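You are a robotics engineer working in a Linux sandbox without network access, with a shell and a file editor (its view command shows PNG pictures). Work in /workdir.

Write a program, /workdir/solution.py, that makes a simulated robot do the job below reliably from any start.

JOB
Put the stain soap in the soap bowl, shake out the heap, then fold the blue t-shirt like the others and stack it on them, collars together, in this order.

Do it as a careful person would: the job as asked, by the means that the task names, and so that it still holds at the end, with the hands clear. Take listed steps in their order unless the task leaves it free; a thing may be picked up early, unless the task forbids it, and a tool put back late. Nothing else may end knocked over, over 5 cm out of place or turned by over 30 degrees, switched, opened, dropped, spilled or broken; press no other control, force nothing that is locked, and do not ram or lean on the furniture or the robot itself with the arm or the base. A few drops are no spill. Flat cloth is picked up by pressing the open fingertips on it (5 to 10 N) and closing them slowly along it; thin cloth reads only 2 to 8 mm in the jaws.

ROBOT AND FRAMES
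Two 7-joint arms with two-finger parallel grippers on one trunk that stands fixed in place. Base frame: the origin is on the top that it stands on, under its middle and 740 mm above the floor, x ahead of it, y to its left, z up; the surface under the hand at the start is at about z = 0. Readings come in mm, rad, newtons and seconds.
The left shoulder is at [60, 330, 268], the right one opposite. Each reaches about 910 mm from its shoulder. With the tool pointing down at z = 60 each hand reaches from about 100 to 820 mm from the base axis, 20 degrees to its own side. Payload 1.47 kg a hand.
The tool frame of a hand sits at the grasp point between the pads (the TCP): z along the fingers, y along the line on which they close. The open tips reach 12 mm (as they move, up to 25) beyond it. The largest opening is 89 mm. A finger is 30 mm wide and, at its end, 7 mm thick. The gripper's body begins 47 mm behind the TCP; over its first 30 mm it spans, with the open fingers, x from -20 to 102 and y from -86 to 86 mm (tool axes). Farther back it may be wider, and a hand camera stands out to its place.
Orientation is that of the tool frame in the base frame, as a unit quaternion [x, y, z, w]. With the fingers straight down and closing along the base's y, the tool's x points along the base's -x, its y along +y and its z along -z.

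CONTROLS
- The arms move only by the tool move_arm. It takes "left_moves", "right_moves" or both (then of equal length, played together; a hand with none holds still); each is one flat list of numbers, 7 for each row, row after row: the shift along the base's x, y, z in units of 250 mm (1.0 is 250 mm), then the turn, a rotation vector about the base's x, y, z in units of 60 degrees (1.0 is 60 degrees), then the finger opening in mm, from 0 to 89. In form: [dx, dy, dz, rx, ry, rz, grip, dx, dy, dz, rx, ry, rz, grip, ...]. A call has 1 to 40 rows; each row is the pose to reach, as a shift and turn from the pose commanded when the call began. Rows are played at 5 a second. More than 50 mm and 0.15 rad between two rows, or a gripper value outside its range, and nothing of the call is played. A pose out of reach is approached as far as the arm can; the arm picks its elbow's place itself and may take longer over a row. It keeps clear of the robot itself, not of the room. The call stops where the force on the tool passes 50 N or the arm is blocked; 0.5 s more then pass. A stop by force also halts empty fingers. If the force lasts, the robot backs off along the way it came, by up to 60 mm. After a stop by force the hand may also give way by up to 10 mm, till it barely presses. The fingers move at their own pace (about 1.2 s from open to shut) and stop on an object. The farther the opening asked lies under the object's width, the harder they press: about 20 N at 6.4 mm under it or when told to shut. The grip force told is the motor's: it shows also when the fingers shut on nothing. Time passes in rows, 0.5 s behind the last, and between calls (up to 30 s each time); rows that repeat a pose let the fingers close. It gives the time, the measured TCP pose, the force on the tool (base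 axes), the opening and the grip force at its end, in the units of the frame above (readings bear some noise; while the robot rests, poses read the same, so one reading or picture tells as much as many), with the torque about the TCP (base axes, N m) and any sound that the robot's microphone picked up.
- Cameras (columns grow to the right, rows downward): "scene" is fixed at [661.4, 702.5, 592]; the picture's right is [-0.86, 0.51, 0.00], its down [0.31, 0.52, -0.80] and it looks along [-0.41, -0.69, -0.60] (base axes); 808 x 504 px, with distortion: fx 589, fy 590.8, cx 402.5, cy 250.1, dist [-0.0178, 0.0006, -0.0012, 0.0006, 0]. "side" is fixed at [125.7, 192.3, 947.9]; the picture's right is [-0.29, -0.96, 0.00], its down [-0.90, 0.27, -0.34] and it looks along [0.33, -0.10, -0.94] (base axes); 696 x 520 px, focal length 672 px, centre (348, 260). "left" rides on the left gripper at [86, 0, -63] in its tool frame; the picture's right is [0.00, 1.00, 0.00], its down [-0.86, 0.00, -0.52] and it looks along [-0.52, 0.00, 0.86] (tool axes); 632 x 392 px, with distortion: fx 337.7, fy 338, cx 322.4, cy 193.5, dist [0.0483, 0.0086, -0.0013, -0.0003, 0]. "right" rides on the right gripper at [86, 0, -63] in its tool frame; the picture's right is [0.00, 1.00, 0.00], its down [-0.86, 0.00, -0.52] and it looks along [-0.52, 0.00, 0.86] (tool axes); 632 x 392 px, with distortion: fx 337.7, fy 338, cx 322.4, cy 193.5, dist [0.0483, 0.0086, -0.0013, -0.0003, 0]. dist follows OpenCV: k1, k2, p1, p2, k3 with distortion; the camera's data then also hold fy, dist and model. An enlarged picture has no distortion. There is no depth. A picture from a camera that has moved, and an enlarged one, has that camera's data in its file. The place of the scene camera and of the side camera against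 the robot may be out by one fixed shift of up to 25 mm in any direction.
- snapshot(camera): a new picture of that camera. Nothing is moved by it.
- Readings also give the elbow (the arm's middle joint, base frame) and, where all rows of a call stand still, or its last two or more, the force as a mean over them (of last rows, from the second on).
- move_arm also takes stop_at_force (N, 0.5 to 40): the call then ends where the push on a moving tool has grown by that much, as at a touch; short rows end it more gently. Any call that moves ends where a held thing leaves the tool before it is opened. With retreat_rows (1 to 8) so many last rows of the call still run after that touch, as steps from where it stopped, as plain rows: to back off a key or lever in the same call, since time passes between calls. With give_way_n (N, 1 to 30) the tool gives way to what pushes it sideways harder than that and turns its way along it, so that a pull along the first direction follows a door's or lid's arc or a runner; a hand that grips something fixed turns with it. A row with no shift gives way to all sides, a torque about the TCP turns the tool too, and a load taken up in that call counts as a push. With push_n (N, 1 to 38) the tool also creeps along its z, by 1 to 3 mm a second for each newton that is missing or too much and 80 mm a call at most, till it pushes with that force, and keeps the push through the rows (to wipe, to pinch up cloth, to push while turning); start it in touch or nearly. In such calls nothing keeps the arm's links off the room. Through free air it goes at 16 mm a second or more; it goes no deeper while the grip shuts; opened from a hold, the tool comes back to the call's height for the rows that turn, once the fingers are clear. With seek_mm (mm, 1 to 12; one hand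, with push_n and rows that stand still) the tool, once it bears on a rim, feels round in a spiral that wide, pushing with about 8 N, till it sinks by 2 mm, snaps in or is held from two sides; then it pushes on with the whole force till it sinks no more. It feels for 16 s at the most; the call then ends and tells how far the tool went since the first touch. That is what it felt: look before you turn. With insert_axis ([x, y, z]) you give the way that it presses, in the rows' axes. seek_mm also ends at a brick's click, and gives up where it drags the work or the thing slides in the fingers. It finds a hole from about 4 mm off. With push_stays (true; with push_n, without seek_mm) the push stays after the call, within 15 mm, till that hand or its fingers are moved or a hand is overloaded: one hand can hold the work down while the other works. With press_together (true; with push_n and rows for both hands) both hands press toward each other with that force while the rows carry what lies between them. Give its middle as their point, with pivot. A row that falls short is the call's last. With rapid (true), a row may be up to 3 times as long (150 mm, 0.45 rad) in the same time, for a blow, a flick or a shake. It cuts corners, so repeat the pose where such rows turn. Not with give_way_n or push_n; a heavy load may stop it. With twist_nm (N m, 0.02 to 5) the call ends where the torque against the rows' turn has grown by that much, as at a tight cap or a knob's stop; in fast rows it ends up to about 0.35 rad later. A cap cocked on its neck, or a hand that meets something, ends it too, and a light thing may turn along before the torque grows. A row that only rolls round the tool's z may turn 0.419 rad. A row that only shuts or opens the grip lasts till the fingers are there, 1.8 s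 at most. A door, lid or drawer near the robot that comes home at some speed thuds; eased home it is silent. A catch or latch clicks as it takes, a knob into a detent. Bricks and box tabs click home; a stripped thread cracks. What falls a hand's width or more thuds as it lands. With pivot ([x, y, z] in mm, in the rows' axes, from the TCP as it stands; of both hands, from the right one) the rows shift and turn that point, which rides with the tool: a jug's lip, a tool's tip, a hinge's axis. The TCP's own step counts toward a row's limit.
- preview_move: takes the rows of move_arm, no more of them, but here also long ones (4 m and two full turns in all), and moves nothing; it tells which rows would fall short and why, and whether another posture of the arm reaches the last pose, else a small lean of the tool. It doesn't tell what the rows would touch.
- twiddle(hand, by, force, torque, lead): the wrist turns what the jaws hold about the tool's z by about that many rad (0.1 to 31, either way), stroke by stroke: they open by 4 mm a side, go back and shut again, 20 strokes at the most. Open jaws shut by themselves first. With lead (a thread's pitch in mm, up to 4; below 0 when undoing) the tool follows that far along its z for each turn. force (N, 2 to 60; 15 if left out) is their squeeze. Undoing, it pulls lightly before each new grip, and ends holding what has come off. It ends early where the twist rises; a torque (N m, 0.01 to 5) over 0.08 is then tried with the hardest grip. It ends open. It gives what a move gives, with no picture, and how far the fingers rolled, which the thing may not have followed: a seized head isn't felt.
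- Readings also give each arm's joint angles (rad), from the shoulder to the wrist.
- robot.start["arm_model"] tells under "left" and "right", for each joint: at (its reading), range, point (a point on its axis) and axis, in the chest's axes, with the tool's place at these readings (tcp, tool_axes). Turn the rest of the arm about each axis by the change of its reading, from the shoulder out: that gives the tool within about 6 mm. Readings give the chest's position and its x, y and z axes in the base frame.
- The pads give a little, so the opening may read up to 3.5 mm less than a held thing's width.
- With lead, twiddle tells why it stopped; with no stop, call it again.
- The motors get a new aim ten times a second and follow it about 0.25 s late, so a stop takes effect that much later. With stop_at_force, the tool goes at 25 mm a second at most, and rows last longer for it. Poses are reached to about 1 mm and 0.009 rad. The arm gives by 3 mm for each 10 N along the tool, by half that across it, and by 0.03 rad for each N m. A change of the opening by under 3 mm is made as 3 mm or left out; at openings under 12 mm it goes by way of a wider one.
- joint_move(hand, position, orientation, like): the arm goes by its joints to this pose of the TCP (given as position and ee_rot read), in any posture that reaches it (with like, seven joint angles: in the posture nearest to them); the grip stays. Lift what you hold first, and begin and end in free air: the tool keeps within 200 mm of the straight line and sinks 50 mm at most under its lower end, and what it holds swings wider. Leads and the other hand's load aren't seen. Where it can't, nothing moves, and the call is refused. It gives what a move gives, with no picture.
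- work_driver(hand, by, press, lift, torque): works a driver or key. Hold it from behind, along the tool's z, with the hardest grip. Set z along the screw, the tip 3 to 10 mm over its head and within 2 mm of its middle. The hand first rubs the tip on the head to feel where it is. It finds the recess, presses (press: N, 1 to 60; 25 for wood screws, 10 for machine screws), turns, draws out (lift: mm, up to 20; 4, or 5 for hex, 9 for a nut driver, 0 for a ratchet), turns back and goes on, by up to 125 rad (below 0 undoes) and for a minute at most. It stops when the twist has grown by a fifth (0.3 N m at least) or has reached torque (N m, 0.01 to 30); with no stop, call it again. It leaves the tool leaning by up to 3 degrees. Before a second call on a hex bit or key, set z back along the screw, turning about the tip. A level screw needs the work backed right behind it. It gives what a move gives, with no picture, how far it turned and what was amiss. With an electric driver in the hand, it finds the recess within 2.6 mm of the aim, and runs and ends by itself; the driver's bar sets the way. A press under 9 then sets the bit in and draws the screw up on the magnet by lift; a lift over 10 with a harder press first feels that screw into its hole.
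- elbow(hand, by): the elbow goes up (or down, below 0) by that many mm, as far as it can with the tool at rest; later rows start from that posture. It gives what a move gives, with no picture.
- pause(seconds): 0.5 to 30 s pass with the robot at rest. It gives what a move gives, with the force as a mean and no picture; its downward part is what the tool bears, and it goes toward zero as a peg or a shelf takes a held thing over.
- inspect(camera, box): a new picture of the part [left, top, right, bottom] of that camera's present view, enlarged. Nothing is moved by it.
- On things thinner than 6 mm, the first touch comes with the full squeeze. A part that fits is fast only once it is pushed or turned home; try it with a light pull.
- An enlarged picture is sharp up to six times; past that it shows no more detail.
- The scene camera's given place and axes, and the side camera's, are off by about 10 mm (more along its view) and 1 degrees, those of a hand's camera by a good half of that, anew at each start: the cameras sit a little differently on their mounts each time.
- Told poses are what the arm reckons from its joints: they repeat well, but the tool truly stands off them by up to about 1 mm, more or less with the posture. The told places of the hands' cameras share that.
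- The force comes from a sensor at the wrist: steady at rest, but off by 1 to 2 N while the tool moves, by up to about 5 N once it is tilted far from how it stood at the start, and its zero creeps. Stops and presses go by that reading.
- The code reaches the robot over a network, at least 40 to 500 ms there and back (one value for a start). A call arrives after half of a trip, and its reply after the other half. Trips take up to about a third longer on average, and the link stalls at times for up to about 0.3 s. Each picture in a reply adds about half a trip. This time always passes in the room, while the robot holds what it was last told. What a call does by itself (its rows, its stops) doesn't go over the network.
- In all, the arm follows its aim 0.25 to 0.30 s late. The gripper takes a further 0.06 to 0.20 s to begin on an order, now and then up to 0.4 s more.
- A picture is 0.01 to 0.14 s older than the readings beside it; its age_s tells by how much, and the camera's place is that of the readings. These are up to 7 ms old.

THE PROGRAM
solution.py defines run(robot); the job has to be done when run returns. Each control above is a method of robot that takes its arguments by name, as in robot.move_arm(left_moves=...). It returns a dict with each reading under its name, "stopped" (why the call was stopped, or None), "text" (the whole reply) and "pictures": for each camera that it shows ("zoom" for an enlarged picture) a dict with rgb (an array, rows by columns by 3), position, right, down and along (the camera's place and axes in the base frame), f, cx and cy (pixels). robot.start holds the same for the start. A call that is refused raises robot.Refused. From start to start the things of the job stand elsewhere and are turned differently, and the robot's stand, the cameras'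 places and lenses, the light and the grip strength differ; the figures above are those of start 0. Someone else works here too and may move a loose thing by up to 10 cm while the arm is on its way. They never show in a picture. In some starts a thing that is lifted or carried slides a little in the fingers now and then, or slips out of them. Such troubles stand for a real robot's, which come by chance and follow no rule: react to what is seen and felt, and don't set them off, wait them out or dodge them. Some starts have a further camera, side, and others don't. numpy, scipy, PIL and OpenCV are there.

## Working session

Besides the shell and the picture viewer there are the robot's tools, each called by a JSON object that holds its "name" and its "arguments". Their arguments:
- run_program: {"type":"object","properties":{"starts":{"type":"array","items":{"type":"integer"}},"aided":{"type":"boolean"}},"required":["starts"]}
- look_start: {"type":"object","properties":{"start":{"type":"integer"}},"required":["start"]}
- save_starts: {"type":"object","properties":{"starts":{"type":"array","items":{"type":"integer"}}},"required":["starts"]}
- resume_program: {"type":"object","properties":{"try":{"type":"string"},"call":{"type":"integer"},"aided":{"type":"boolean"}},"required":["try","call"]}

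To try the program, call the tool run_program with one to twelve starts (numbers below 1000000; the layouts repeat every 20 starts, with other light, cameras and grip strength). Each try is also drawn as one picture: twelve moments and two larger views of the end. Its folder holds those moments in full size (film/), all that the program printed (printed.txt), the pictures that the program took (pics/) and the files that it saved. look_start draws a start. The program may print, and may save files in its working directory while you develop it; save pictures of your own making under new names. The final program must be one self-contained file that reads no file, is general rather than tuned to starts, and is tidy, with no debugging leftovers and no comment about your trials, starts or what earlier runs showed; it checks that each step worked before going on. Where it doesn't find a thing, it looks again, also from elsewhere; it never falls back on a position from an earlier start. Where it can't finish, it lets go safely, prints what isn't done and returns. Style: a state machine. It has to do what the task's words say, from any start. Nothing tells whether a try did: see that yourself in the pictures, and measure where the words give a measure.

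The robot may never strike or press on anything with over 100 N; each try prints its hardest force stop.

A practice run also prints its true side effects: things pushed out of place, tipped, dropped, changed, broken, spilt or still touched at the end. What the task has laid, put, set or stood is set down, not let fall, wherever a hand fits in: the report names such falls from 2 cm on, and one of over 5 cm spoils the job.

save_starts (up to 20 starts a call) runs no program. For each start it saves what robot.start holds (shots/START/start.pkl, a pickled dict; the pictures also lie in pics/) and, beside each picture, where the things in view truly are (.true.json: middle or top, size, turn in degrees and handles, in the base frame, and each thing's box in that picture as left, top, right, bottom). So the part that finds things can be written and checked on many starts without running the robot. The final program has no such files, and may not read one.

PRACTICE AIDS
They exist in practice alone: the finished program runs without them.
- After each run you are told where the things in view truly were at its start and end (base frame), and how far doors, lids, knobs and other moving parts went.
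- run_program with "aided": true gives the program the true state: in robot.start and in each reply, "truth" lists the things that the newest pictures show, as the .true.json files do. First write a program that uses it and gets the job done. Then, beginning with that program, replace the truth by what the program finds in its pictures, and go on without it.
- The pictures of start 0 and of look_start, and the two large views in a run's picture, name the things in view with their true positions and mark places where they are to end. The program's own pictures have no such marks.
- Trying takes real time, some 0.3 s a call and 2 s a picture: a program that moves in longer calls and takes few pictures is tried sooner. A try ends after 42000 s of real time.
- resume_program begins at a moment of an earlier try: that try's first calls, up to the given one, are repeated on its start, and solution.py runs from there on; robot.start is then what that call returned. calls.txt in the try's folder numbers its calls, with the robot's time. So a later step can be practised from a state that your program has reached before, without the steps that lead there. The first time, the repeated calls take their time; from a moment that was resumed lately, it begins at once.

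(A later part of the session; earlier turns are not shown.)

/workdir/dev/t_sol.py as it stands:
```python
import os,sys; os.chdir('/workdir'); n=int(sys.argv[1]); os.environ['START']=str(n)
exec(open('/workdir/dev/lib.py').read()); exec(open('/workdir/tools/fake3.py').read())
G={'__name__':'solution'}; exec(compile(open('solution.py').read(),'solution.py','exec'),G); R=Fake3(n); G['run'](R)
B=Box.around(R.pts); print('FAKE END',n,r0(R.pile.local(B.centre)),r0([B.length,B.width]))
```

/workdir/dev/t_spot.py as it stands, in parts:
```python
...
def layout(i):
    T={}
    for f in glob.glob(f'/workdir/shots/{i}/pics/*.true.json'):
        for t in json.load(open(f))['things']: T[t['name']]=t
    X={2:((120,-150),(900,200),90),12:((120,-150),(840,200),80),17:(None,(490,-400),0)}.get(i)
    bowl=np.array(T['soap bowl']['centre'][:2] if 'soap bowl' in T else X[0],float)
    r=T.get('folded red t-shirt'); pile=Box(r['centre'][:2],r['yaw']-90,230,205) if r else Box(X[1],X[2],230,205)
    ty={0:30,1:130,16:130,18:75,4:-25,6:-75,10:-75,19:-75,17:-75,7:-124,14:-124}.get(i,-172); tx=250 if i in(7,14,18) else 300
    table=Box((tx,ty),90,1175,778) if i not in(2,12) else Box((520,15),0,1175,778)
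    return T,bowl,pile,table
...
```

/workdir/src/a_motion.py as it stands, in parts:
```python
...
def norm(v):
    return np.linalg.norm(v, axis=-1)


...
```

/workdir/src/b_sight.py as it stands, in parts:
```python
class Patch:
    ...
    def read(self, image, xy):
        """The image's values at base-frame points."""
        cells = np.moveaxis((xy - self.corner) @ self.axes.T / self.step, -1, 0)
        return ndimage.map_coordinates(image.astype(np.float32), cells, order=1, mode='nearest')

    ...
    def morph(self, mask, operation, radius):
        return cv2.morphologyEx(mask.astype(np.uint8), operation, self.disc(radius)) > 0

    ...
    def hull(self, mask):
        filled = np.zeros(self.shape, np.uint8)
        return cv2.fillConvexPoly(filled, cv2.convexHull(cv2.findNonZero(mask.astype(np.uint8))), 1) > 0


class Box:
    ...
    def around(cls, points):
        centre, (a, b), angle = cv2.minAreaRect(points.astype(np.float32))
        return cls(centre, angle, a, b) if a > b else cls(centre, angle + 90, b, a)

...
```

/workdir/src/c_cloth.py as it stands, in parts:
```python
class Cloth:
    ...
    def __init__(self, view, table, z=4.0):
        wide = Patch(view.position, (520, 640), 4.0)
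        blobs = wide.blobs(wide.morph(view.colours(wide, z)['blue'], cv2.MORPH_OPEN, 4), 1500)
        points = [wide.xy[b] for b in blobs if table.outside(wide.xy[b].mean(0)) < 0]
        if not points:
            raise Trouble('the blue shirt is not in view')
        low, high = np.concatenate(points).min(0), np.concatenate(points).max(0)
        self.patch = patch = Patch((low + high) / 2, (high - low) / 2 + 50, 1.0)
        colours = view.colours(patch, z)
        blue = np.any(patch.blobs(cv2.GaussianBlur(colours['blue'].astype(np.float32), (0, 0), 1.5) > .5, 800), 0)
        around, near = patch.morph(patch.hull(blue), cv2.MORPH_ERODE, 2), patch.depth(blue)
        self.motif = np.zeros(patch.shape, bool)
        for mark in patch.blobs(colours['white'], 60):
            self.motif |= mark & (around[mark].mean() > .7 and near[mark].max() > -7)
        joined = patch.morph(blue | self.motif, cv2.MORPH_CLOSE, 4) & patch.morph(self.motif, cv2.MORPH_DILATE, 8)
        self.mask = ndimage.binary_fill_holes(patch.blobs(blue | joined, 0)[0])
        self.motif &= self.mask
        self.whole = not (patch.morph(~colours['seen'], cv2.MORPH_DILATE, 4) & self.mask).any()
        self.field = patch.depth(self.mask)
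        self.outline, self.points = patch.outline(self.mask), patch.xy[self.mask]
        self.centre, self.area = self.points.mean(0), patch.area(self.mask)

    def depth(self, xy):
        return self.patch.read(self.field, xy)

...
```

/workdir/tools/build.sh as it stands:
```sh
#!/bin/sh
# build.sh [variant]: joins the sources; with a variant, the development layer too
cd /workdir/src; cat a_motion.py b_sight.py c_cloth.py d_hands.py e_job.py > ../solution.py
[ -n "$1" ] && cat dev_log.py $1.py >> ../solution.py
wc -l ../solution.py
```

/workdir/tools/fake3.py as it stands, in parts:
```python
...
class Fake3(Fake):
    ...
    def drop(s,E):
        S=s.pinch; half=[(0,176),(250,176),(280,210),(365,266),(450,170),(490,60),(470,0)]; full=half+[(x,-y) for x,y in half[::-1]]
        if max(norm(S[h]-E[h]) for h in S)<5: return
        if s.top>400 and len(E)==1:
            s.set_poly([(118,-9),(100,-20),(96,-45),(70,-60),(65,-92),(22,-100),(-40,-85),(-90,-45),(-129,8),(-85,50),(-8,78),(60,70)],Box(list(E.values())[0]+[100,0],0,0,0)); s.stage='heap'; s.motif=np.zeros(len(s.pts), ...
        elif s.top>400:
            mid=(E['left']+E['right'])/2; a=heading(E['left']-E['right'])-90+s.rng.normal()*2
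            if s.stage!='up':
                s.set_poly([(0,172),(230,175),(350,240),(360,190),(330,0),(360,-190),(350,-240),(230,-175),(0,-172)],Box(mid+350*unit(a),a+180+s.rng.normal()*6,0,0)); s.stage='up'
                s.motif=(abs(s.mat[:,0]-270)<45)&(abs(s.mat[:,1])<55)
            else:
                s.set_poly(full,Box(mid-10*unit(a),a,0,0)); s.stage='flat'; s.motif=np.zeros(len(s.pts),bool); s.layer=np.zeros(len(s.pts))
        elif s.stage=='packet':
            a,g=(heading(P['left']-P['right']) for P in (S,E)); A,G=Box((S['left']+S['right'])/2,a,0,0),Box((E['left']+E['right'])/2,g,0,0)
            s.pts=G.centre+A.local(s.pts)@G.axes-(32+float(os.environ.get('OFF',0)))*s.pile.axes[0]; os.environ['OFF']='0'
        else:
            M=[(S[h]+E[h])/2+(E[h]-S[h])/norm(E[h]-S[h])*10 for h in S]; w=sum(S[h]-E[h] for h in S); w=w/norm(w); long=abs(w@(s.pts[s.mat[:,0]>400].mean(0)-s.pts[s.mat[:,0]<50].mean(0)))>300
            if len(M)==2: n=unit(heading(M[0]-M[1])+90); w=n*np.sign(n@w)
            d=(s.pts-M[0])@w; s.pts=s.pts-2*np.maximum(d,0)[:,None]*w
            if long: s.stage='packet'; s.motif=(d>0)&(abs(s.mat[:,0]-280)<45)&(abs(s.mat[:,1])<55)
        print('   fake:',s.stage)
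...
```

```bash
cd /workdir && sed -i 's/X={2:((120,-150),(900,200),90),12:((120,-150),(840,200),80),17:(None,(490,-400),0)}/X={2:((120,-150),(802,225),87),12:((126,-155),(835,187),98),17:(None,(510,-367),-15)}/; s/Box((520,15),0,1175,778)/Box((474,0),0,1175,778)/' dev/t_spot.py && (echo 2 12 | tr ' ' '\n' | OMP_NUM_THREADS=1 OPENBLAS_NUM_THREADS=1 xargs -P2 -I{} sh -c 'python dev/t_sol.py {} > /tmp/fk/{}.txt 2>&1'); for i in 2 12; do grep -h 'spot\|take cost\|found\|Trouble\|!!\|near\|low\|Error\|Not done\|FAKE' /tmp/fk/$i.txt | cut -c1-250; done
```

```text
found bowl [ 121.00930786 -150.48323059] soap [559.5, 149.6, 76.0, 70.3, 46.1] pile [802.4, 225.4, 87.0, 232.5, 207.9] table [472.0, -0.0, -0.0, 1172.0, 764.0]
spot [410.0, -270.0, 90.0, 0.0, 345.0] [280.0, -70.0, 10.0, 0.0, 345.0]
take cost 5.4 {'left': ([472, 326, 0], 65, 0, '->', [251, 153, 14], [], ''), 'right': ([377, 108, 0], 70, 0, '->', [329, -290, 14], [], '')}
take cost 12.4 {'left': ([578, 143, 0], -75, 0, '->', [253, -260, 12], [], ''), 'right': ([662, -159, 0], -75, 0, '->', [567, -260, 15], [], '')}
take cost 5.8 {'right': ([246, -251, 4], -91, 20, '->', [331, -253, 12], [], ''), 'left': ([166, 101, 0], -91, 0, '->', [443, 94, 20], [], '')}
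take cost 0.0 {'right': ([571, -258, 0], 89, 0, '->', [476, -256, 12], [], ''), 'left': ([663, 90, 0], 89, 0, '->', [391, 97, 20], [], '')}
take cost 8.8 {'left': ([336, 193, 4], 44, 20, '->', [327, -225, 28], [], ''), 'right': ([499, 189, 0], -46, 0, '->', [490, -229, 24], [], '')}
take cost 74.2 {'left': ([480, -246, 2], -1, 7, '->', [873, 159, 78], [1, -6, 0, 28, -28, -8, -14, -30, 10], 24), 'right': ([332, -242, 3], 164, 13, '->', [726, 167, 77], [8, -11, -14, 55, -41, -23, 33, -19, -20], 24)}
   near 52 8 23.0 (np.int64(19), np.int64(27))
   near 52 9 20.0 (np.int64(19), np.int64(27))
   near 52 10 16.0 (np.int64(19), np.int64(27))
   near 52 11 12.0 (np.int64(19), np.int64(27))
   near 52 12 9.0 (np.int64(19), np.int64(27))
   near 53 0 9.0 (np.int64(19), np.int64(27))
   near 53 1 10.0 (np.int64(19), np.int64(27))
   near 53 2 10.0 (np.int64(19), np.int64(27))
   near 53 3 10.0 (np.int64(19), np.int64(27))
   near 53 4 10.0 (np.int64(19), np.int64(27))
   near 53 5 10.0 (np.int64(19), np.int64(27))
   near 53 6 10.0 (np.int64(19), np.int64(27))
FAKE END 2 [-3, 0] [249, 215]
found bowl [ 126.6698761  -155.47802734] soap [586.6, 172.1, 84.0, 70.9, 45.9] pile [835.7, 187.4, 97.9, 232.9, 208.4] table [472.0, -0.0, -0.0, 1172.0, 764.0]
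spot [420.0, -260.0, 90.0, 0.0, 345.0] [280.0, -70.0, 10.0, 0.0, 345.0]
take cost 5.3 {'left': ([485, 298, 0], 50, 0, '->', [251, 153, 14], [], ''), 'right': ([342, 110, 0], 55, 0, '->', [329, -290, 14], [], '')}
take cost 16.1 {'left': ([584, 132, 0], -76, 0, '->', [263, -250, 12], [], ''), 'right': ([660, -173, 0], -76, 0, '->', [577, -250, 12], [], '')}
take cost 5.6 {'right': ([256, -243, 3], 89, 15, '->', [341, -244, 12], [], ''), 'left': ([172, 109, 0], -91, 0, '->', [448, 106, 20], [], '')}
take cost 0.0 {'right': ([581, -246, 0], 89, 0, '->', [487, -245, 12], [], ''), 'left': ([670, 105, 0], 89, 0, '->', [396, 108, 20], [], '')}
take cost 12.5 {'left': ([342, 203, 0], 45, 0, '->', [339, -218, 28], [], ''), 'right': ([506, 200, 3], -45, 15, '->', [503, -217, 27], [], '')}
take cost 80.2 {'left': ([491, -236, 2], -4, 8, '->', [918, 134, 81], [3, -7, -3, 29, -33, 0, -21, -43, 2], 12), 'right': ([343, -233, 4], 173, 15, '->', [771, 115, 80], [3, -15, -6, 40, -68, -27, 45, -29, -23], 12)}
   near 52 6 18.0 (np.int64(19), np.int64(27))
   near 52 7 15.0 (np.int64(19), np.int64(27))
   near 52 8 16.0 (np.int64(19), np.int64(27))
   near 52 9 21.0 (np.int64(19), np.int64(27))
FAKE END 12 [-3, 0] [249, 216]
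```

```bash
cd /workdir && OFF=60 python dev/t_sol.py 6 2>&1 | grep -v preview | cut -c1-200 | tail -48 | head -26; tools/build.sh v015
```

```text
MEASURE check_sides [422.3, -12.7, -1.4, 485.9, 209.4] out 7 excess -15 pile [479.4, -396.0, -11.0, 232.8, 208.0] rel [-129, 365]
STATE fold_half n 105 t 225.0 real 17 17:41:27
take cost 5.1 {'left': ([643, 61, 0], 134, 0, '->', [225, 71, 24], [], ''), 'right': ([638, -100, 0], -136, 0, '->', [222, -90, 24], [], '')}
   fake: packet
STATE check_packet n 114 t 246.2 real 17 17:41:28
MEASURE check_packet [300.6, -8.7, -1.7, 240.0, 208.9] out 5 excess -10 pile [479.3, -395.6, -11.0, 232.5, 207.5] rel [-249, 346]
STATE stack n 121 t 263.0 real 17 17:41:28
take cost 21.3 {'left': ([210, 68, 1], 76, 7, '->', [433, -311, 72], [5, -5, -12, 48, -29, -26, 15, -5, -15], 0), 'right': ([204, -80, 1], -83, 8, '->', [404, -456, 72], [8, -2, 9, 17, -2, 10, 14, -2,
   fake: packet
STATE check_stack n 131 t 288.2 real 18 17:41:29
MEASURE check_stack [395.3, -379.2, -11.4, 189.7, 211.2] out 55 excess 40 pile [479.3, -395.6, -11.0, 232.5, 207.5] rel [-85, 0]
STATE fetch n 136 t 301.0 real 18 17:41:29
take cost 35.6 {'right': ([413, -313, 44], 3, 15, '->', [400, -50, 27], [], '')}
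Traceback (most recent call last):
  File "solution.py", line 1470, in run
    try: J.run()
         ~~~~~^^
  File "solution.py", line 1001, in run
    state = state()
  File "solution.py", line 1442, in g
    r = f(*a, **k)
  File "solution.py", line 1282, in fetch
    self.hands.carry_out(plan)
    ~~~~~~~~~~~~~~~~~~~~^^^^^^
  File "solution.py", line 854, in carry_out
    self.release(plan.part(-3))
1480 ../solution.py
```

```bash
cd /workdir && python - <<'E'
s=open('src/c_cloth.py').read()
def rep(a,b):
    global s
    assert s.count(a)==1,(a,s.count(a)); s=s.replace(a,b)
rep("around, near = patch.morph(patch.hull(blue), cv2.MORPH_ERODE, 2), patch.depth(blue)","inside, near = patch.depth(patch.hull(blue)), patch.depth(blue)")
rep("self.motif |= mark & (around[mark].mean() > .7 and near[mark].max() > -7)","self.motif |= mark & (inside > -3) & ((inside[mark] > 2).mean() > .6 and near[mark].max() > -7)")
open('src/c_cloth.py','w').write(s)
s=open('tools/fake3.py').read()
rep("if s.top>400 and len(E)==1:","if len(E)==1 and max(norm(S[h]-E[h]) for h in S)>200 and s.stage=='packet':")
open('tools/fake3.py','w').write(s)
E
tools/build.sh v015;  OFF=40 python dev/t_sol.py 6 2>&1 | grep -v preview | cut -c1-200 | tail -42 | grep -v "^STATE check\|fake"; python dev/t_checks.py 11 | grep packet
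```

```text
1480 ../solution.py
STATE stack n 121 t 263.0 real 17 17:42:06
take cost 21.3 {'left': ([210, 68, 1], 76, 7, '->', [433, -311, 72], [5, -5, -12, 48, -29, -26, 15, -5, -15], 0), 'right': ([204, -80, 1], -83, 8, '->', [404, -456, 72], [8, -2, 9, 17, -2, 10, 14, -2,
MEASURE check_stack [442.5, -388.5, -10.9, 246.1, 211.4] out 5 excess -10 pile [479.3, -395.6, -11.0, 232.5, 207.5] rel [-37, 0]
STATE fetch n 136 t 301.0 real 19 17:42:07
take cost 35.6 {'right': ([413, -313, 44], 3, 15, '->', [400, -50, 27], [], '')}
STATE survey n 143 t 318.6 real 19 17:42:07
found bowl [227.83198547 275.80776978] soap [228.2, 275.8, 50.9, 69.7, 44.5] pile [479.5, -396.0, -11.1, 232.7, 208.0] table [300.0, -72.0, 90.0, 1164.0, 764.0]
spot [180.0, -10.0, 0.0, 0.0, 345.0] [260.0, -50.0, 0.0, 0.0, 345.0]
STATE size_up n 164 t 364.2 real 30 17:42:18
STATE shake_out n 166 t 368.2 real 30 17:42:18
take cost 11.0 {'left': ([378, -40, 4], -5, 20, '->', [270, 175, 14], [], ''), 'right': ([615, -57, 0], 0, 0, '->', [270, -275, 17], [], '')}
STATE size_up n 178 t 394.8 real 31 17:42:19
STATE lay_flat n 185 t 411.6 real 31 17:42:20
take cost 11.5 {'left': ([592, 98, 0], -86, 0, '->', [190, 147, 15], [], ''), 'right': ([617, -215, 0], 94, 0, '->', [190, -167, 15], [], '')}
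STATE size_up n 196 t 437.8 real 32 17:42:20
STATE fold_side n 201 t 450.6 real 32 17:42:20
take cost 0.0 {'right': ([190, 155, 0], -178, 0, '->', [193, 68, 12], [], ''), 'left': ([539, 251, 0], 2, 0, '->', [548, -22, 20], [], '')}
STATE fold_side n 215 t 483.4 real 32 17:42:21
take cost 0.0 {'left': ([200, -173, 0], 2, 0, '->', [197, -74, 12], [], ''), 'right': ([554, -247, 0], 2, 0, '->', [545, 29, 20], [], '')}
MEASURE check_sides [421.9, 0.4, 1.6, 485.9, 209.8] out 5 excess -17 pile [479.5, -396.0, -11.1, 232.7, 208.0] rel [-132, 378]
STATE fold_half n 229 t 516.2 real 33 17:42:21
take cost 4.8 {'left': ([638, 87, 0], 137, 0, '->', [220, 75, 24], [], ''), 'right': ([644, -75, 0], -133, 0, '->', [224, -87, 24], [], '')}
MEASURE check_packet [300.1, -2.8, 1.4, 239.9, 210.0] out 6 excess -9 pile [479.3, -395.5, -11.0, 232.5, 207.5] rel [-251, 351]
STATE stack n 245 t 554.2 real 33 17:42:22
take cost 21.3 {'left': ([204, 69, 1], 80, 7, '->', [432, -311, 73], [5, -5, -11, 48, -29, -26, 21, -5, -11], 0), 'right': ([207, -79, 1], -80, 8, '->', [403, -456, 72], [8, -2, 9, 17, -2, 10, 14, -2,
MEASURE check_stack [479.5, -395.6, -11.1, 242.5, 212.3] out 5 excess -10 pile [479.3, -395.5, -11.0, 232.5, 207.5] rel [0, 0]
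let_go
END 600.4 real 35
FAKE END 6 [-2, 0] [249, 215]
60 154       packet [234, 168, 13] fill 0.956 motif 4082 [95, 10] minalong 64
63 132       packet [237, 225, 4] fill 0.979 motif 5166 [92, 4] minalong 54
64 202       packet [134, 273, 72] fill 1.227 motif 638 [53, 13] minalong 40
67 132       packet [236, 249, 10] fill 0.969 motif 5046 [92, -1] minalong 53
69 134       packet [224, 204, 15] fill 0.986 motif 4142 [91, -9] minalong 58
72 192       packet [246, 240, 7] fill 0.964 motif 4421 [101, -19] minalong 67
75 195       packet [234, 226, 5] fill 0.996 motif 6426 [85, 14] minalong 44
76 133       packet [236, 225, 6] fill 0.984 motif 5223 [90, 5] minalong 55
78 133       packet [236, 222, 4] fill 0.974 motif 5583 [89, -4] minalong 48
```

{"name": "run_program", "arguments": {"starts": [80,81,82,83,85,87,88,90,92,95,96,98], "aided": true}}

```text
start 80: the program ran to its end; ended at 338 s after 146 calls; force stops 0; side effects: none; picture: runs/015_start80/film.png
truly, at the start (base frame, mm): stain soap middle [476.0, -74.0, 13.0], turned 106.0 degrees; bowl top [259.0, 418.0, 5.0], turned 177.0 degrees; blue painting t-shirt middle [502.0, 127.0, 35.0], its own corners (two of the hem, then the upper outer ends) [[578.0, 155.0, 2.0], [516.0, 108.0, 1.0], [447.0, 211.0, 1.0], [587.0, 85.0, 3.0]], the middle of its top edge [397.0, 137.0, 2.0], 17% lying open; soap bowl middle [259.0, 418.0, 18.0], turned 177.0 degrees; folded red t-shirt middle [483.0, -268.0, 31.0], turned 79.0 degrees; folded yellow t-shirt middle [477.0, -255.0, 10.0], turned 78.0 degrees
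truly, at the end (base frame, mm): stain soap middle [265.0, 425.0, 18.0], turned 61.0 degrees; bowl top [259.0, 418.0, 5.0], turned 177.0 degrees; blue painting t-shirt middle [497.0, -268.0, 56.0], its own corners (two of the hem, then the upper outer ends) [[360.0, -292.0, 53.0], [394.0, -211.0, 55.0], [536.0, -239.0, 53.0], [520.0, -370.0, 51.0]], the middle of its top edge [383.0, -232.0, 46.0], 29% lying open; soap bowl middle [259.0, 418.0, 18.0], turned 177.0 degrees; folded red t-shirt middle [483.0, -268.0, 31.0], turned 79.0 degrees; folded yellow t-shirt middle [477.0, -255.0, 10.0], turned 78.0 degrees

start 81: the program ran to its end; ended at 406 s after 171 calls; force stops 0; side effects: none; picture: runs/015_start81/film.png
truly, at the start (base frame, mm): stain soap middle [472.0, 70.0, 13.0], turned -159.0 degrees; bowl top [180.0, 511.0, 5.0], turned 169.0 degrees; blue painting t-shirt middle [523.0, 277.0, 35.0], its own corners (two of the hem, then the upper outer ends) [[601.0, 297.0, 2.0], [534.0, 257.0, 1.0], [478.0, 367.0, 1.0], [602.0, 226.0, 3.0]], the middle of its top edge [419.0, 300.0, 2.0], 17% lying open; folded red t-shirt middle [523.0, -167.0, 31.0], turned 88.0 degrees; folded yellow t-shirt middle [517.0, -161.0, 10.0], turned 87.0 degrees; soap bowl middle [180.0, 511.0, 18.0], turned 169.0 degrees
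truly, at the end (base frame, mm): stain soap middle [179.0, 507.0, 18.0], turned 67.0 degrees; bowl top [180.0, 511.0, 5.0], turned 169.0 degrees; blue painting t-shirt middle [461.0, 186.0, 29.0], its own corners (two of the hem, then the upper outer ends) [[417.0, 74.0, 2.0], [378.0, 208.0, 21.0], [431.0, 239.0, 1.0], [519.0, 161.0, 32.0]], the middle of its top edge [388.0, 166.0, 28.0], 18% lying open
cap

start 82: the program ran to its end; ended at 431 s after 175 calls; force stops 0; side effects: none; picture: runs/015_start82/film.png
truly, at the start (base frame, mm): stain soap middle [559.0, 149.0, 13.0], turned -105.0 degrees; bowl top [119.0, -149.0, 5.0], turned -53.0 degrees; blue painting t-shirt middle [422.0, 212.0, 35.0], its own corners (two of the hem, then the upper outer ends) [[412.0, 292.0, 2.0], [443.0, 221.0, 1.0], [327.0, 179.0, 1.0], [483.0, 284.0, 3.0]], the middle of its top edge [386.0, 112.0, 2.0], 17% lying open; soap bowl middle [119.0, -149.0, 18.0], turned -53.0 degrees
truly, at the end (base frame, mm): stain soap middle [123.0, -147.0, 18.0], turned -149.0 degrees; bowl top [119.0, -149.0, 5.0], turned -53.0 degrees; blue painting t-shirt middle [321.0, -17.0, 14.0], its own corners (two of the hem, then the upper outer ends) [[315.0, -228.0, 6.0], [443.0, 22.0, 9.0], [351.0, 66.0, 16.0], [420.0, -134.0, 5.0]], the middle of its top edge [360.0, -32.0, 2.0], 28% lying open
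cap

start 83: the program ran to its end; ended at 327 s after 155 calls; force stops 0; side effects: none; picture: runs/015_start83/film.png
truly, at the start (base frame, mm): stain soap middle [445.0, -253.0, 13.0], turned -134.0 degrees; bowl top [241.0, 172.0, 5.0], turned 150.0 degrees; blue painting t-shirt middle [516.0, -133.0, 35.0], its own corners (two of the hem, then the upper outer ends) [[597.0, -136.0, 2.0], [521.0, -155.0, 1.0], [499.0, -34.0, 1.0], [578.0, -205.0, 3.0]], the middle of its top edge [423.0, -81.0, 2.0], 17% lying open; soap bowl middle [241.0, 172.0, 18.0], turned 150.0 degrees; folded red t-shirt middle [520.0, -513.0, 31.0], turned 97.0 degrees; folded yellow t-shirt middle [510.0, -514.0, 10.0], turned 96.0 degrees
truly, at the end (base frame, mm): stain soap middle [244.0, 176.0, 18.0], turned -135.0 degrees; bowl top [241.0, 172.0, 5.0], turned 150.0 degrees; blue painting t-shirt middle [522.0, -502.0, 56.0], its own corners (two of the hem, then the upper outer ends) [[392.0, -561.0, 46.0], [401.0, -475.0, 48.0], [548.0, -457.0, 48.0], [572.0, -568.0, 50.0]], the middle of its top edge [407.0, -506.0, 48.0], 28% lying open; folded red t-shirt middle [520.0, -513.0, 31.0], turned 97.0 degrees
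Trouble in carrying the soap: stopped in row 10 (right hand): the held thing left the tool; the commanded pose is now the measured one

start 85: the program ran to its end; ended at 348 s after 143 calls; force stops 0; side effects: none; picture: runs/015_start85/film.png
truly, at the start (base frame, mm): stain soap middle [449.0, -253.0, 13.0], turned 117.0 degrees; bowl top [249.0, 212.0, 5.0], turned -178.0 degrees; blue painting t-shirt middle [508.0, -43.0, 35.0], its own corners (two of the hem, then the upper outer ends) [[586.0, -60.0, 2.0], [509.0, -66.0, 1.0], [507.0, 57.0, 1.0], [555.0, -125.0, 3.0]], the middle of its top edge [425.0, 24.0, 2.0], 17% lying open; soap bowl middle [249.0, 212.0, 18.0], turned -178.0 degrees; folded red t-shirt middle [491.0, -531.0, 31.0], turned 114.0 degrees; folded yellow t-shirt middle [483.0, -530.0, 10.0], turned 112.0 degrees
truly, at the end (base frame, mm): stain soap middle [250.0, 216.0, 18.0], turned 72.0 degrees; bowl top [249.0, 212.0, 5.0], turned -178.0 degrees; blue painting t-shirt middle [486.0, -535.0, 57.0], its own corners (two of the hem, then the upper outer ends) [[382.0, -630.0, 37.0], [371.0, -542.0, 47.0], [506.0, -533.0, 62.0], [518.0, -572.0, 51.0]], the middle of its top edge [376.0, -576.0, 46.0], 28% lying open; small canvas middle [380.0, 570.0, 129.0], turned -3.0 degrees; folded red t-shirt middle [491.0, -531.0, 31.0], turned 114.0 degrees; soap bowl middle [249.0, 212.0, 18.0], turned -178.0 degrees; folded yellow t-shirt middle [483.0, -530.0, 10.0], turned 112.0 degrees

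start 87: the program ran to its end; ended at 423 s after 189 calls; force stops 0; side effects: none; picture: runs/015_start87/film.png
truly, at the start (base frame, mm): stain soap middle [443.0, -215.0, 13.0], turned 117.0 degrees; bowl top [218.0, 321.0, 5.0], turned -169.0 degrees; blue painting t-shirt middle [453.0, -10.0, 35.0], its own corners (two of the hem, then the upper outer ends) [[531.0, -28.0, 2.0], [453.0, -33.0, 1.0], [454.0, 91.0, 1.0], [499.0, -92.0, 3.0]], the middle of its top edge [371.0, 59.0, 2.0], 17% lying open; soap bowl middle [218.0, 321.0, 18.0], turned -169.0 degrees; folded red t-shirt middle [429.0, -472.0, 31.0], turned 111.0 degrees; folded yellow t-shirt middle [420.0, -474.0, 10.0], turned 109.0 degrees; small canvas middle [330.0, 620.0, 129.0], turned -3.0 degrees
truly, at the end (base frame, mm): stain soap middle [220.0, 321.0, 18.0], turned 164.0 degrees; bowl top [218.0, 321.0, 5.0], turned -169.0 degrees; blue painting t-shirt middle [456.0, -50.0, 26.0], its own corners (two of the hem, then the upper outer ends) [[510.0, -33.0, 1.0], [532.0, -23.0, 14.0], [444.0, -23.0, 1.0], [518.0, -132.0, 1.0]], the middle of its top edge [408.0, -89.0, 2.0], 18% lying open; small canvas middle [330.0, 620.0, 129.0], turned -3.0 degrees; soap bowl middle [218.0, 321.0, 18.0], turned -169.0 degrees
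cap

start 88: the program ran to its end; ended at 322 s after 143 calls; force stops 0; side effects: none; picture: runs/015_start88/film.png
truly, at the start (base frame, mm): stain soap middle [459.0, -254.0, 13.0], turned -157.0 degrees; bowl top [259.0, 236.0, 5.0], turned 166.0 degrees; blue painting t-shirt middle [543.0, -20.0, 35.0], its own corners (two of the hem, then the upper outer ends) [[619.0, -50.0, 2.0], [541.0, -43.0, 1.0], [559.0, 79.0, 1.0], [578.0, -108.0, 3.0]], the middle of its top edge [472.0, 59.0, 2.0], 17% lying open; soap bowl middle [259.0, 236.0, 18.0], turned 166.0 degrees; folded red t-shirt middle [479.0, -518.0, 31.0], turned 78.0 degrees; folded yellow t-shirt middle [474.0, -506.0, 10.0], turned 76.0 degrees
truly, at the end (base frame, mm): stain soap middle [262.0, 237.0, 18.0], turned -155.0 degrees; bowl top [259.0, 236.0, 5.0], turned 166.0 degrees; blue painting t-shirt middle [463.0, -515.0, 54.0], its own corners (two of the hem, then the upper outer ends) [[333.0, -533.0, 29.0], [351.0, -442.0, 43.0], [475.0, -518.0, 50.0], [492.0, -567.0, 50.0]], the middle of its top edge [351.0, -486.0, 36.0], 28% lying open; small canvas middle [380.0, 570.0, 129.0], turned -3.0 degrees; folded red t-shirt middle [479.0, -518.0, 31.0], turned 78.0 degrees; soap bowl middle [259.0, 236.0, 18.0], turned 166.0 degrees; folded yellow t-shirt middle [474.0, -506.0, 10.0], turned 76.0 degrees

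start 90: the program ran to its end; ended at 424 s after 173 calls; force stops 0; side effects: none; picture: runs/015_start90/film.png
truly, at the start (base frame, mm): stain soap middle [500.0, -140.0, 13.0], turned 157.0 degrees; bowl top [217.0, 288.0, 5.0], turned -156.0 degrees; blue painting t-shirt middle [549.0, 61.0, 35.0], its own corners (two of the hem, then the upper outer ends) [[628.0, 41.0, 2.0], [549.0, 38.0, 1.0], [553.0, 162.0, 1.0], [594.0, -22.0, 3.0]], the middle of its top edge [469.0, 131.0, 2.0], 17% lying open; soap bowl middle [217.0, 288.0, 18.0], turned -156.0 degrees; folded red t-shirt middle [486.0, -386.0, 31.0], turned 98.0 degrees; folded yellow t-shirt middle [476.0, -389.0, 10.0], turned 96.0 degrees
truly, at the end (base frame, mm): stain soap middle [221.0, 286.0, 18.0], turned 158.0 degrees; bowl top [217.0, 288.0, 5.0], turned -156.0 degrees; blue painting t-shirt middle [496.0, 3.0, 29.0], its own corners (two of the hem, then the upper outer ends) [[598.0, 50.0, 2.0], [518.0, 33.0, 1.0], [455.0, -9.0, 33.0], [546.0, -31.0, 2.0]], the middle of its top edge [425.0, -55.0, 8.0], 19% lying open; small canvas middle [380.0, 670.0, 129.0], turned -3.0 degrees; soap bowl middle [217.0, 288.0, 18.0], turned -156.0 degrees
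cap

start 92: the program ran to its end; ended at 398 s after 154 calls; force stops 0; side effects: none; picture: runs/015_start92/film.png
truly, at the start (base frame, mm): stain soap middle [586.0, 172.0, 13.0], turned -96.0 degrees; bowl top [125.0, -153.0, 5.0], turned -119.0 degrees; blue painting t-shirt middle [410.0, 200.0, 35.0], its own corners (two of the hem, then the upper outer ends) [[419.0, 280.0, 2.0], [433.0, 202.0, 1.0], [310.0, 190.0, 1.0], [486.0, 255.0, 3.0]], the middle of its top edge [351.0, 111.0, 2.0], 17% lying open; soap bowl middle [125.0, -153.0, 18.0], turned -119.0 degrees
truly, at the end (base frame, mm): stain soap middle [128.0, -153.0, 18.0], turned 0.0 degrees; bowl top [125.0, -153.0, 5.0], turned -119.0 degrees; blue painting t-shirt middle [435.0, -61.0, 8.0], its own corners (two of the hem, then the upper outer ends) [[448.0, -278.0, 10.0], [349.0, -284.0, 32.0], [414.0, 27.0, 22.0], [491.0, 52.0, 9.0]], the middle of its top edge [430.0, 156.0, 2.0], 47% lying open
cap

start 95: the program ran to its end; ended at 332 s after 145 calls; force stops 0; side effects: none; picture: runs/015_start95/film.png
truly, at the start (base frame, mm): stain soap middle [501.0, -285.0, 13.0], turned -142.0 degrees; bowl top [159.0, 183.0, 5.0], turned 176.0 degrees; blue painting t-shirt middle [523.0, -45.0, 35.0], its own corners (two of the hem, then the upper outer ends) [[602.0, -30.0, 2.0], [533.0, -66.0, 1.0], [483.0, 46.0, 1.0], [599.0, -101.0, 3.0]], the middle of its top edge [421.0, -17.0, 2.0], 17% lying open; folded red t-shirt middle [509.0, -480.0, 31.0], turned 106.0 degrees; folded yellow t-shirt middle [500.0, -484.0, 10.0], turned 104.0 degrees; soap bowl middle [159.0, 183.0, 18.0], turned 176.0 degrees
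truly, at the end (base frame, mm): stain soap middle [163.0, 181.0, 18.0], turned 127.0 degrees; bowl top [159.0, 183.0, 5.0], turned 176.0 degrees; blue painting t-shirt middle [522.0, -468.0, 57.0], its own corners (two of the hem, then the upper outer ends) [[413.0, -555.0, 55.0], [398.0, -473.0, 55.0], [543.0, -358.0, 52.0], [562.0, -486.0, 49.0]], the middle of its top edge [410.0, -501.0, 52.0], 27% lying open; small canvas middle [380.0, 570.0, 129.0], turned -3.0 degrees; folded red t-shirt middle [509.0, -480.0, 31.0], turned 106.0 degrees; folded yellow t-shirt middle [500.0, -484.0, 10.0], turned 104.0 degrees

start 96: the program ran to its end; ended at 345 s after 142 calls; force stops 0; side effects: none; picture: runs/015_start96/film.png
truly, at the start (base frame, mm): stain soap middle [450.0, 75.0, 13.0], turned -128.0 degrees; bowl top [236.0, 541.0, 5.0], turned -158.0 degrees; blue painting t-shirt middle [570.0, 269.0, 35.0], its own corners (two of the hem, then the upper outer ends) [[650.0, 278.0, 2.0], [578.0, 248.0, 1.0], [538.0, 364.0, 1.0], [642.0, 207.0, 3.0]], the middle of its top edge [470.0, 306.0, 2.0], 17% lying open; soap bowl middle [236.0, 541.0, 18.0], turned -158.0 degrees; folded red t-shirt middle [509.0, -200.0, 31.0], turned 70.0 degrees; folded yellow t-shirt middle [504.0, -193.0, 10.0], turned 69.0 degrees
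truly, at the end (base frame, mm): stain soap middle [239.0, 543.0, 18.0], turned -128.0 degrees; bowl top [236.0, 541.0, 5.0], turned -158.0 degrees; blue painting t-shirt middle [514.0, -200.0, 53.0], its own corners (two of the hem, then the upper outer ends) [[384.0, -193.0, 48.0], [421.0, -103.0, 53.0], [544.0, -213.0, 53.0], [499.0, -222.0, 47.0]], the middle of its top edge [409.0, -147.0, 49.0], 30% lying open; soap bowl middle [236.0, 541.0, 18.0], turned -158.0 degrees

start 98: the program ran to its end; ended at 349 s after 144 calls; force stops 0; side effects: none; picture: runs/015_start98/film.png
truly, at the start (base frame, mm): stain soap middle [431.0, 25.0, 13.0], turned 123.0 degrees; bowl top [207.0, 482.0, 5.0], turned 173.0 degrees; blue painting t-shirt middle [464.0, 206.0, 35.0], its own corners (two of the hem, then the upper outer ends) [[542.0, 225.0, 2.0], [475.0, 186.0, 1.0], [420.0, 296.0, 1.0], [542.0, 154.0, 3.0]], the middle of its top edge [360.0, 230.0, 2.0], 17% lying open; soap bowl middle [207.0, 482.0, 18.0], turned 173.0 degrees; folded red t-shirt middle [448.0, -241.0, 31.0], turned 119.0 degrees; folded yellow t-shirt middle [440.0, -241.0, 10.0], turned 118.0 degrees; small canvas middle [330.0, 820.0, 129.0], turned -3.0 degrees
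truly, at the end (base frame, mm): stain soap middle [210.0, 481.0, 18.0], turned 169.0 degrees; bowl top [207.0, 482.0, 5.0], turned 173.0 degrees; blue painting t-shirt middle [439.0, -252.0, 54.0], its own corners (two of the hem, then the upper outer ends) [[340.0, -315.0, 50.0], [307.0, -267.0, 34.0], [438.0, -227.0, 47.0], [488.0, -263.0, 50.0]], the middle of its top edge [328.0, -295.0, 40.0], 28% lying open; folded red t-shirt middle [448.0, -241.0, 31.0], turned 119.0 degrees; soap bowl middle [207.0, 482.0, 18.0], turned 173.0 degrees; folded yellow t-shirt middle [440.0, -241.0, 10.0], turned 118.0 degrees
```

```bash
cd /workdir; for s in 80 81 82 83 85 87 88 90 92 95 96 98; do echo "=== $s"; grep -h "^STATE\|^MEASURE\|Trouble\|REFUSED\|preview.*short\|^END\|CAP" runs/015_start$s/log.txt | grep -v "STATE size_up\|STATE check\|STATE survey" | sed 's/ t [0-9.]* real/ r/; s/ [0-9][0-9]:[0-9:]*$//' | cut -c1-190 | awk '/^STATE/{printf "%s(%s,%s) ", $2,$4,$6; next} {print ""; print "    " $0}'; echo; done
```

```text
=== 80
put_soap(22,104) shake_out(42,272) lay_flat(63,1368) fold_side(79,2338) fold_side(93,2808) 
    MEASURE check_sides [405.7, 82.5, 10.2, 482.8, 200.7] out 9 excess -13 pile [482.3, -266.9, -10.8, 227.6, 205.1] rel [-141, 329]
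fold_half(107,3497) 
    MEASURE check_packet [284.7, 60.9, 9.1, 236.5, 219.6] out 4 excess -11 pile [481.9, -266.0, -11.1, 227.6, 205.1] rel [-257, 283]
stack(125,4276) 
    MEASURE check_stack [490.1, -265.4, -12.0, 231.2, 227.0] out 7 excess -8 pile [481.9, -266.0, -11.1, 227.6, 205.1] rel [8, 2]

    END 337.9 real 5553

=== 81
put_soap(22,115) shake_out(42,272) lay_flat(61,1651) fold_side(77,2828) fold_side(91,3255) 
    MEASURE check_sides [370.9, 121.0, 30.4, 482.7, 219.5] out 10 excess -12 pile [521.9, -166.7, -2.7, 228.5, 203.0] rel [-164, 280]
fold_half(105,3810) 
    MEASURE check_packet [268.5, 57.0, 28.9, 234.0, 226.6] out 9 excess -6 pile [522.3, -163.8, -2.5, 228.2, 204.0] rel [-263, 209]
stack(121,4557) 
    MEASURE check_stack [520.5, -167.7, -10.8, 229.6, 244.8] out 13 excess 5 pile [522.3, -163.8, -2.5, 228.2, 204.0] rel [-2, -4]
fetch(139,5949) shake_out(171,6750) 
    CAP

    END 405.5 real 6750

=== 82
put_soap(22,96) shake_out(43,357) lay_flat(62,1598) lay_flat(78,2674) lay_flat(94,3434) fold_side(110,4430) fold_side(124,4850) 
    MEASURE check_sides [397.5, -76.2, 92.8, 464.1, 229.7] out 14 excess -6 pile [803.0, 225.0, 86.9, 227.7, 203.7] rel [-323, 388]
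fold_half(138,5676) 
    MEASURE check_packet [407.3, -194.1, 93.4, 235.4, 242.0] out 7 excess 2 pile [802.2, 225.6, 87.1, 227.2, 203.7] rel [-439, 373]
shake_out(158,6230) shake_out(175,6748) 
    CAP

    END 431.1 real 6748

=== 83
put_soap(22,102) put_soap(33,217) shake_out(55,416) lay_flat(74,1698) fold_side(90,2598) fold_side(104,3038) 
    MEASURE check_sides [406.5, -66.7, 16.7, 479.5, 207.1] out 10 excess -12 pile [521.0, -513.0, 5.7, 226.4, 203.3] rel [-70, 455]
fold_half(118,3566) 
    MEASURE check_packet [285.2, -97.1, 19.4, 240.4, 225.5] out 4 excess -11 pile [519.7, -512.1, 5.9, 227.1, 204.6] rel [-190, 437]
stack(134,4310) 
    MEASURE check_stack [514.7, -503.5, 6.2, 230.8, 229.4] out 12 excess -3 pile [519.7, -512.1, 5.9, 227.1, 204.6] rel [-4, 9]

    END 327.3 real 5651

=== 85
put_soap(22,102) shake_out(43,344) lay_flat(62,1672) fold_side(78,2662) fold_side(92,3077) 
    MEASURE check_sides [387.8, -43.8, 9.2, 481.5, 198.0] out 11 excess -11 pile [492.1, -531.2, 22.8, 227.8, 203.7] rel [93, 490]
fold_half(106,3647) 
    MEASURE check_packet [272.0, -56.5, 9.4, 237.6, 217.7] out 4 excess -11 pile [490.5, -529.7, 23.0, 227.6, 205.2] rel [-16, 521]
stack(122,4365) 
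    MEASURE check_stack [479.3, -539.6, 22.6, 232.1, 222.0] out 10 excess -5 pile [490.5, -529.7, 23.0, 227.6, 205.2] rel [-14, -5]

    END 348.3 real 5761

=== 87
put_soap(22,115) put_soap(35,200) 
      51 joint_move REFUSED it found no way there; nothing moved
shake_out(59,387) lay_flat(78,1594) fold_side(94,2374) fold_side(108,2988) 
    MEASURE check_sides [358.7, -13.7, 4.6, 481.9, 206.5] out 20 excess -2 pile [430.0, -473.5, 19.6, 227.6, 205.1] rel [87, 457]
fold_half(122,3620) 
    MEASURE check_packet [234.6, -36.2, 4.4, 237.5, 232.8] out 5 excess -7 pile [429.4, -472.2, 19.7, 227.5, 205.4] rel [-37, 476]
stack(138,4375) 
    MEASURE check_stack [433.9, -473.5, 16.0, 230.2, 239.1] out 12 excess -1 pile [429.4, -472.2, 19.7, 227.5, 205.4] rel [4, -3]
fetch(156,5705) shake_out(189,6559) 
    CAP

    END 422.1 real 6559

=== 88
put_soap(22,99) shake_out(43,274) lay_flat(62,1446) fold_side(78,2259) fold_side(92,2745) 
    MEASURE check_sides [386.7, -65.7, -10.9, 483.3, 200.1] out 10 excess -12 pile [477.9, -517.2, -13.0, 228.1, 204.4] rel [-190, 419]
fold_half(106,3375) 
    MEASURE check_packet [271.3, -40.6, -10.0, 237.2, 218.6] out 6 excess -9 pile [479.0, -515.4, -13.0, 227.8, 205.3] rel [-309, 416]
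stack(122,4217) 
    MEASURE check_stack [457.7, -514.8, -11.5, 228.1, 228.7] out 13 excess -2 pile [479.0, -515.4, -13.0, 227.8, 205.3] rel [-21, -4]

    END 322.1 real 5507

=== 90
put_soap(22,127) shake_out(41,329) lay_flat(60,1537) fold_side(76,2443) fold_side(90,2951) 
    MEASURE check_sides [400.8, 47.4, 9.7, 482.6, 199.2] out 8 excess -14 pile [484.2, -386.0, 6.5, 227.4, 206.1] rel [-34, 440]
fold_half(104,3508) 
    MEASURE check_packet [278.5, 29.8, 10.0, 237.5, 214.3] out 4 excess -11 pile [483.9, -385.6, 6.7, 227.6, 205.4] rel [-155, 437]
stack(122,4331) 
    MEASURE check_stack [461.0, -388.1, 5.2, 225.3, 215.8] out 9 excess -6 pile [483.9, -385.6, 6.7, 227.6, 205.4] rel [-23, 0]
fetch(140,5825) shake_out(173,6704) 
    CAP

    END 423.5 real 6704

=== 92
put_soap(22,105) shake_out(43,347) lay_flat(62,1726) lay_flat(78,2930) lay_flat(94,3707) lay_flat(110,4640) fold_side(126,5658) fold_side(140,6035) 
    MEASURE check_sides [435.5, -60.9, 86.9, 442.6, 194.3] out 20 excess 7 pile [834.1, 186.8, 98.7, 227.7, 205.1] rel [-184, 432]
shake_out(154,6516) 
    CAP

    END 397.8 real 6516

=== 95
put_soap(22,97) shake_out(43,348) lay_flat(64,1521) fold_side(80,2384) fold_side(94,2886) 
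    MEASURE check_sides [404.0, -50.5, 8.4, 478.0, 199.7] out 8 excess -14 pile [508.3, -479.0, 14.7, 227.1, 203.6] rel [8, 441]
fold_half(108,3333) 
    MEASURE check_packet [282.5, -66.4, 8.8, 236.3, 216.2] out 4 excess -11 pile [508.9, -477.8, 14.8, 227.6, 205.6] rel [-114, 456]
stack(124,4109) 
    MEASURE check_stack [511.7, -467.6, 16.0, 228.3, 223.4] out 11 excess -4 pile [508.9, -477.8, 14.8, 227.6, 205.6] rel [5, 9]

    END 331.5 real 5247

=== 96
put_soap(22,112) shake_out(42,292) lay_flat(61,1788) fold_side(77,2782) fold_side(91,3222) 
    MEASURE check_sides [376.6, 84.5, 20.6, 482.1, 208.8] out 10 excess -12 pile [507.9, -196.3, -20.3, 229.9, 205.7] rel [-221, 218]
fold_half(105,3885) 
    MEASURE check_packet [266.5, 38.9, 20.6, 238.1, 222.7] out 4 excess -11 pile [509.2, -196.8, -20.6, 227.7, 205.6] rel [-310, 135]
stack(121,4735) 
    MEASURE check_stack [508.0, -199.3, -23.9, 231.5, 228.4] out 12 excess -3 pile [509.2, -196.8, -20.6, 227.7, 205.6] rel [0, -3]

    END 345.3 real 5958

=== 98
put_soap(22,122) shake_out(42,280) lay_flat(63,1546) fold_side(79,2422) fold_side(93,2960) 
    MEASURE check_sides [353.7, 91.6, 20.3, 482.5, 207.0] out 10 excess -12 pile [447.5, -238.6, 28.6, 229.4, 206.0] rel [75, 335]
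fold_half(107,3544) 
    MEASURE check_packet [242.6, 50.9, 20.9, 235.9, 220.3] out 3 excess -12 pile [448.8, -238.3, 28.4, 227.5, 205.4] rel [-44, 352]
stack(123,4313) 
    MEASURE check_stack [435.1, -252.8, 27.6, 230.2, 224.0] out 9 excess -6 pile [448.8, -238.3, 28.4, 227.5, 205.4] rel [-19, -6]

    END 348.6 real 5754
```

```bash
cd /workdir && python dev/heaps.py 7 81 82 87 90 92 2>&1 | tail -3
```

```text
(no output)
```

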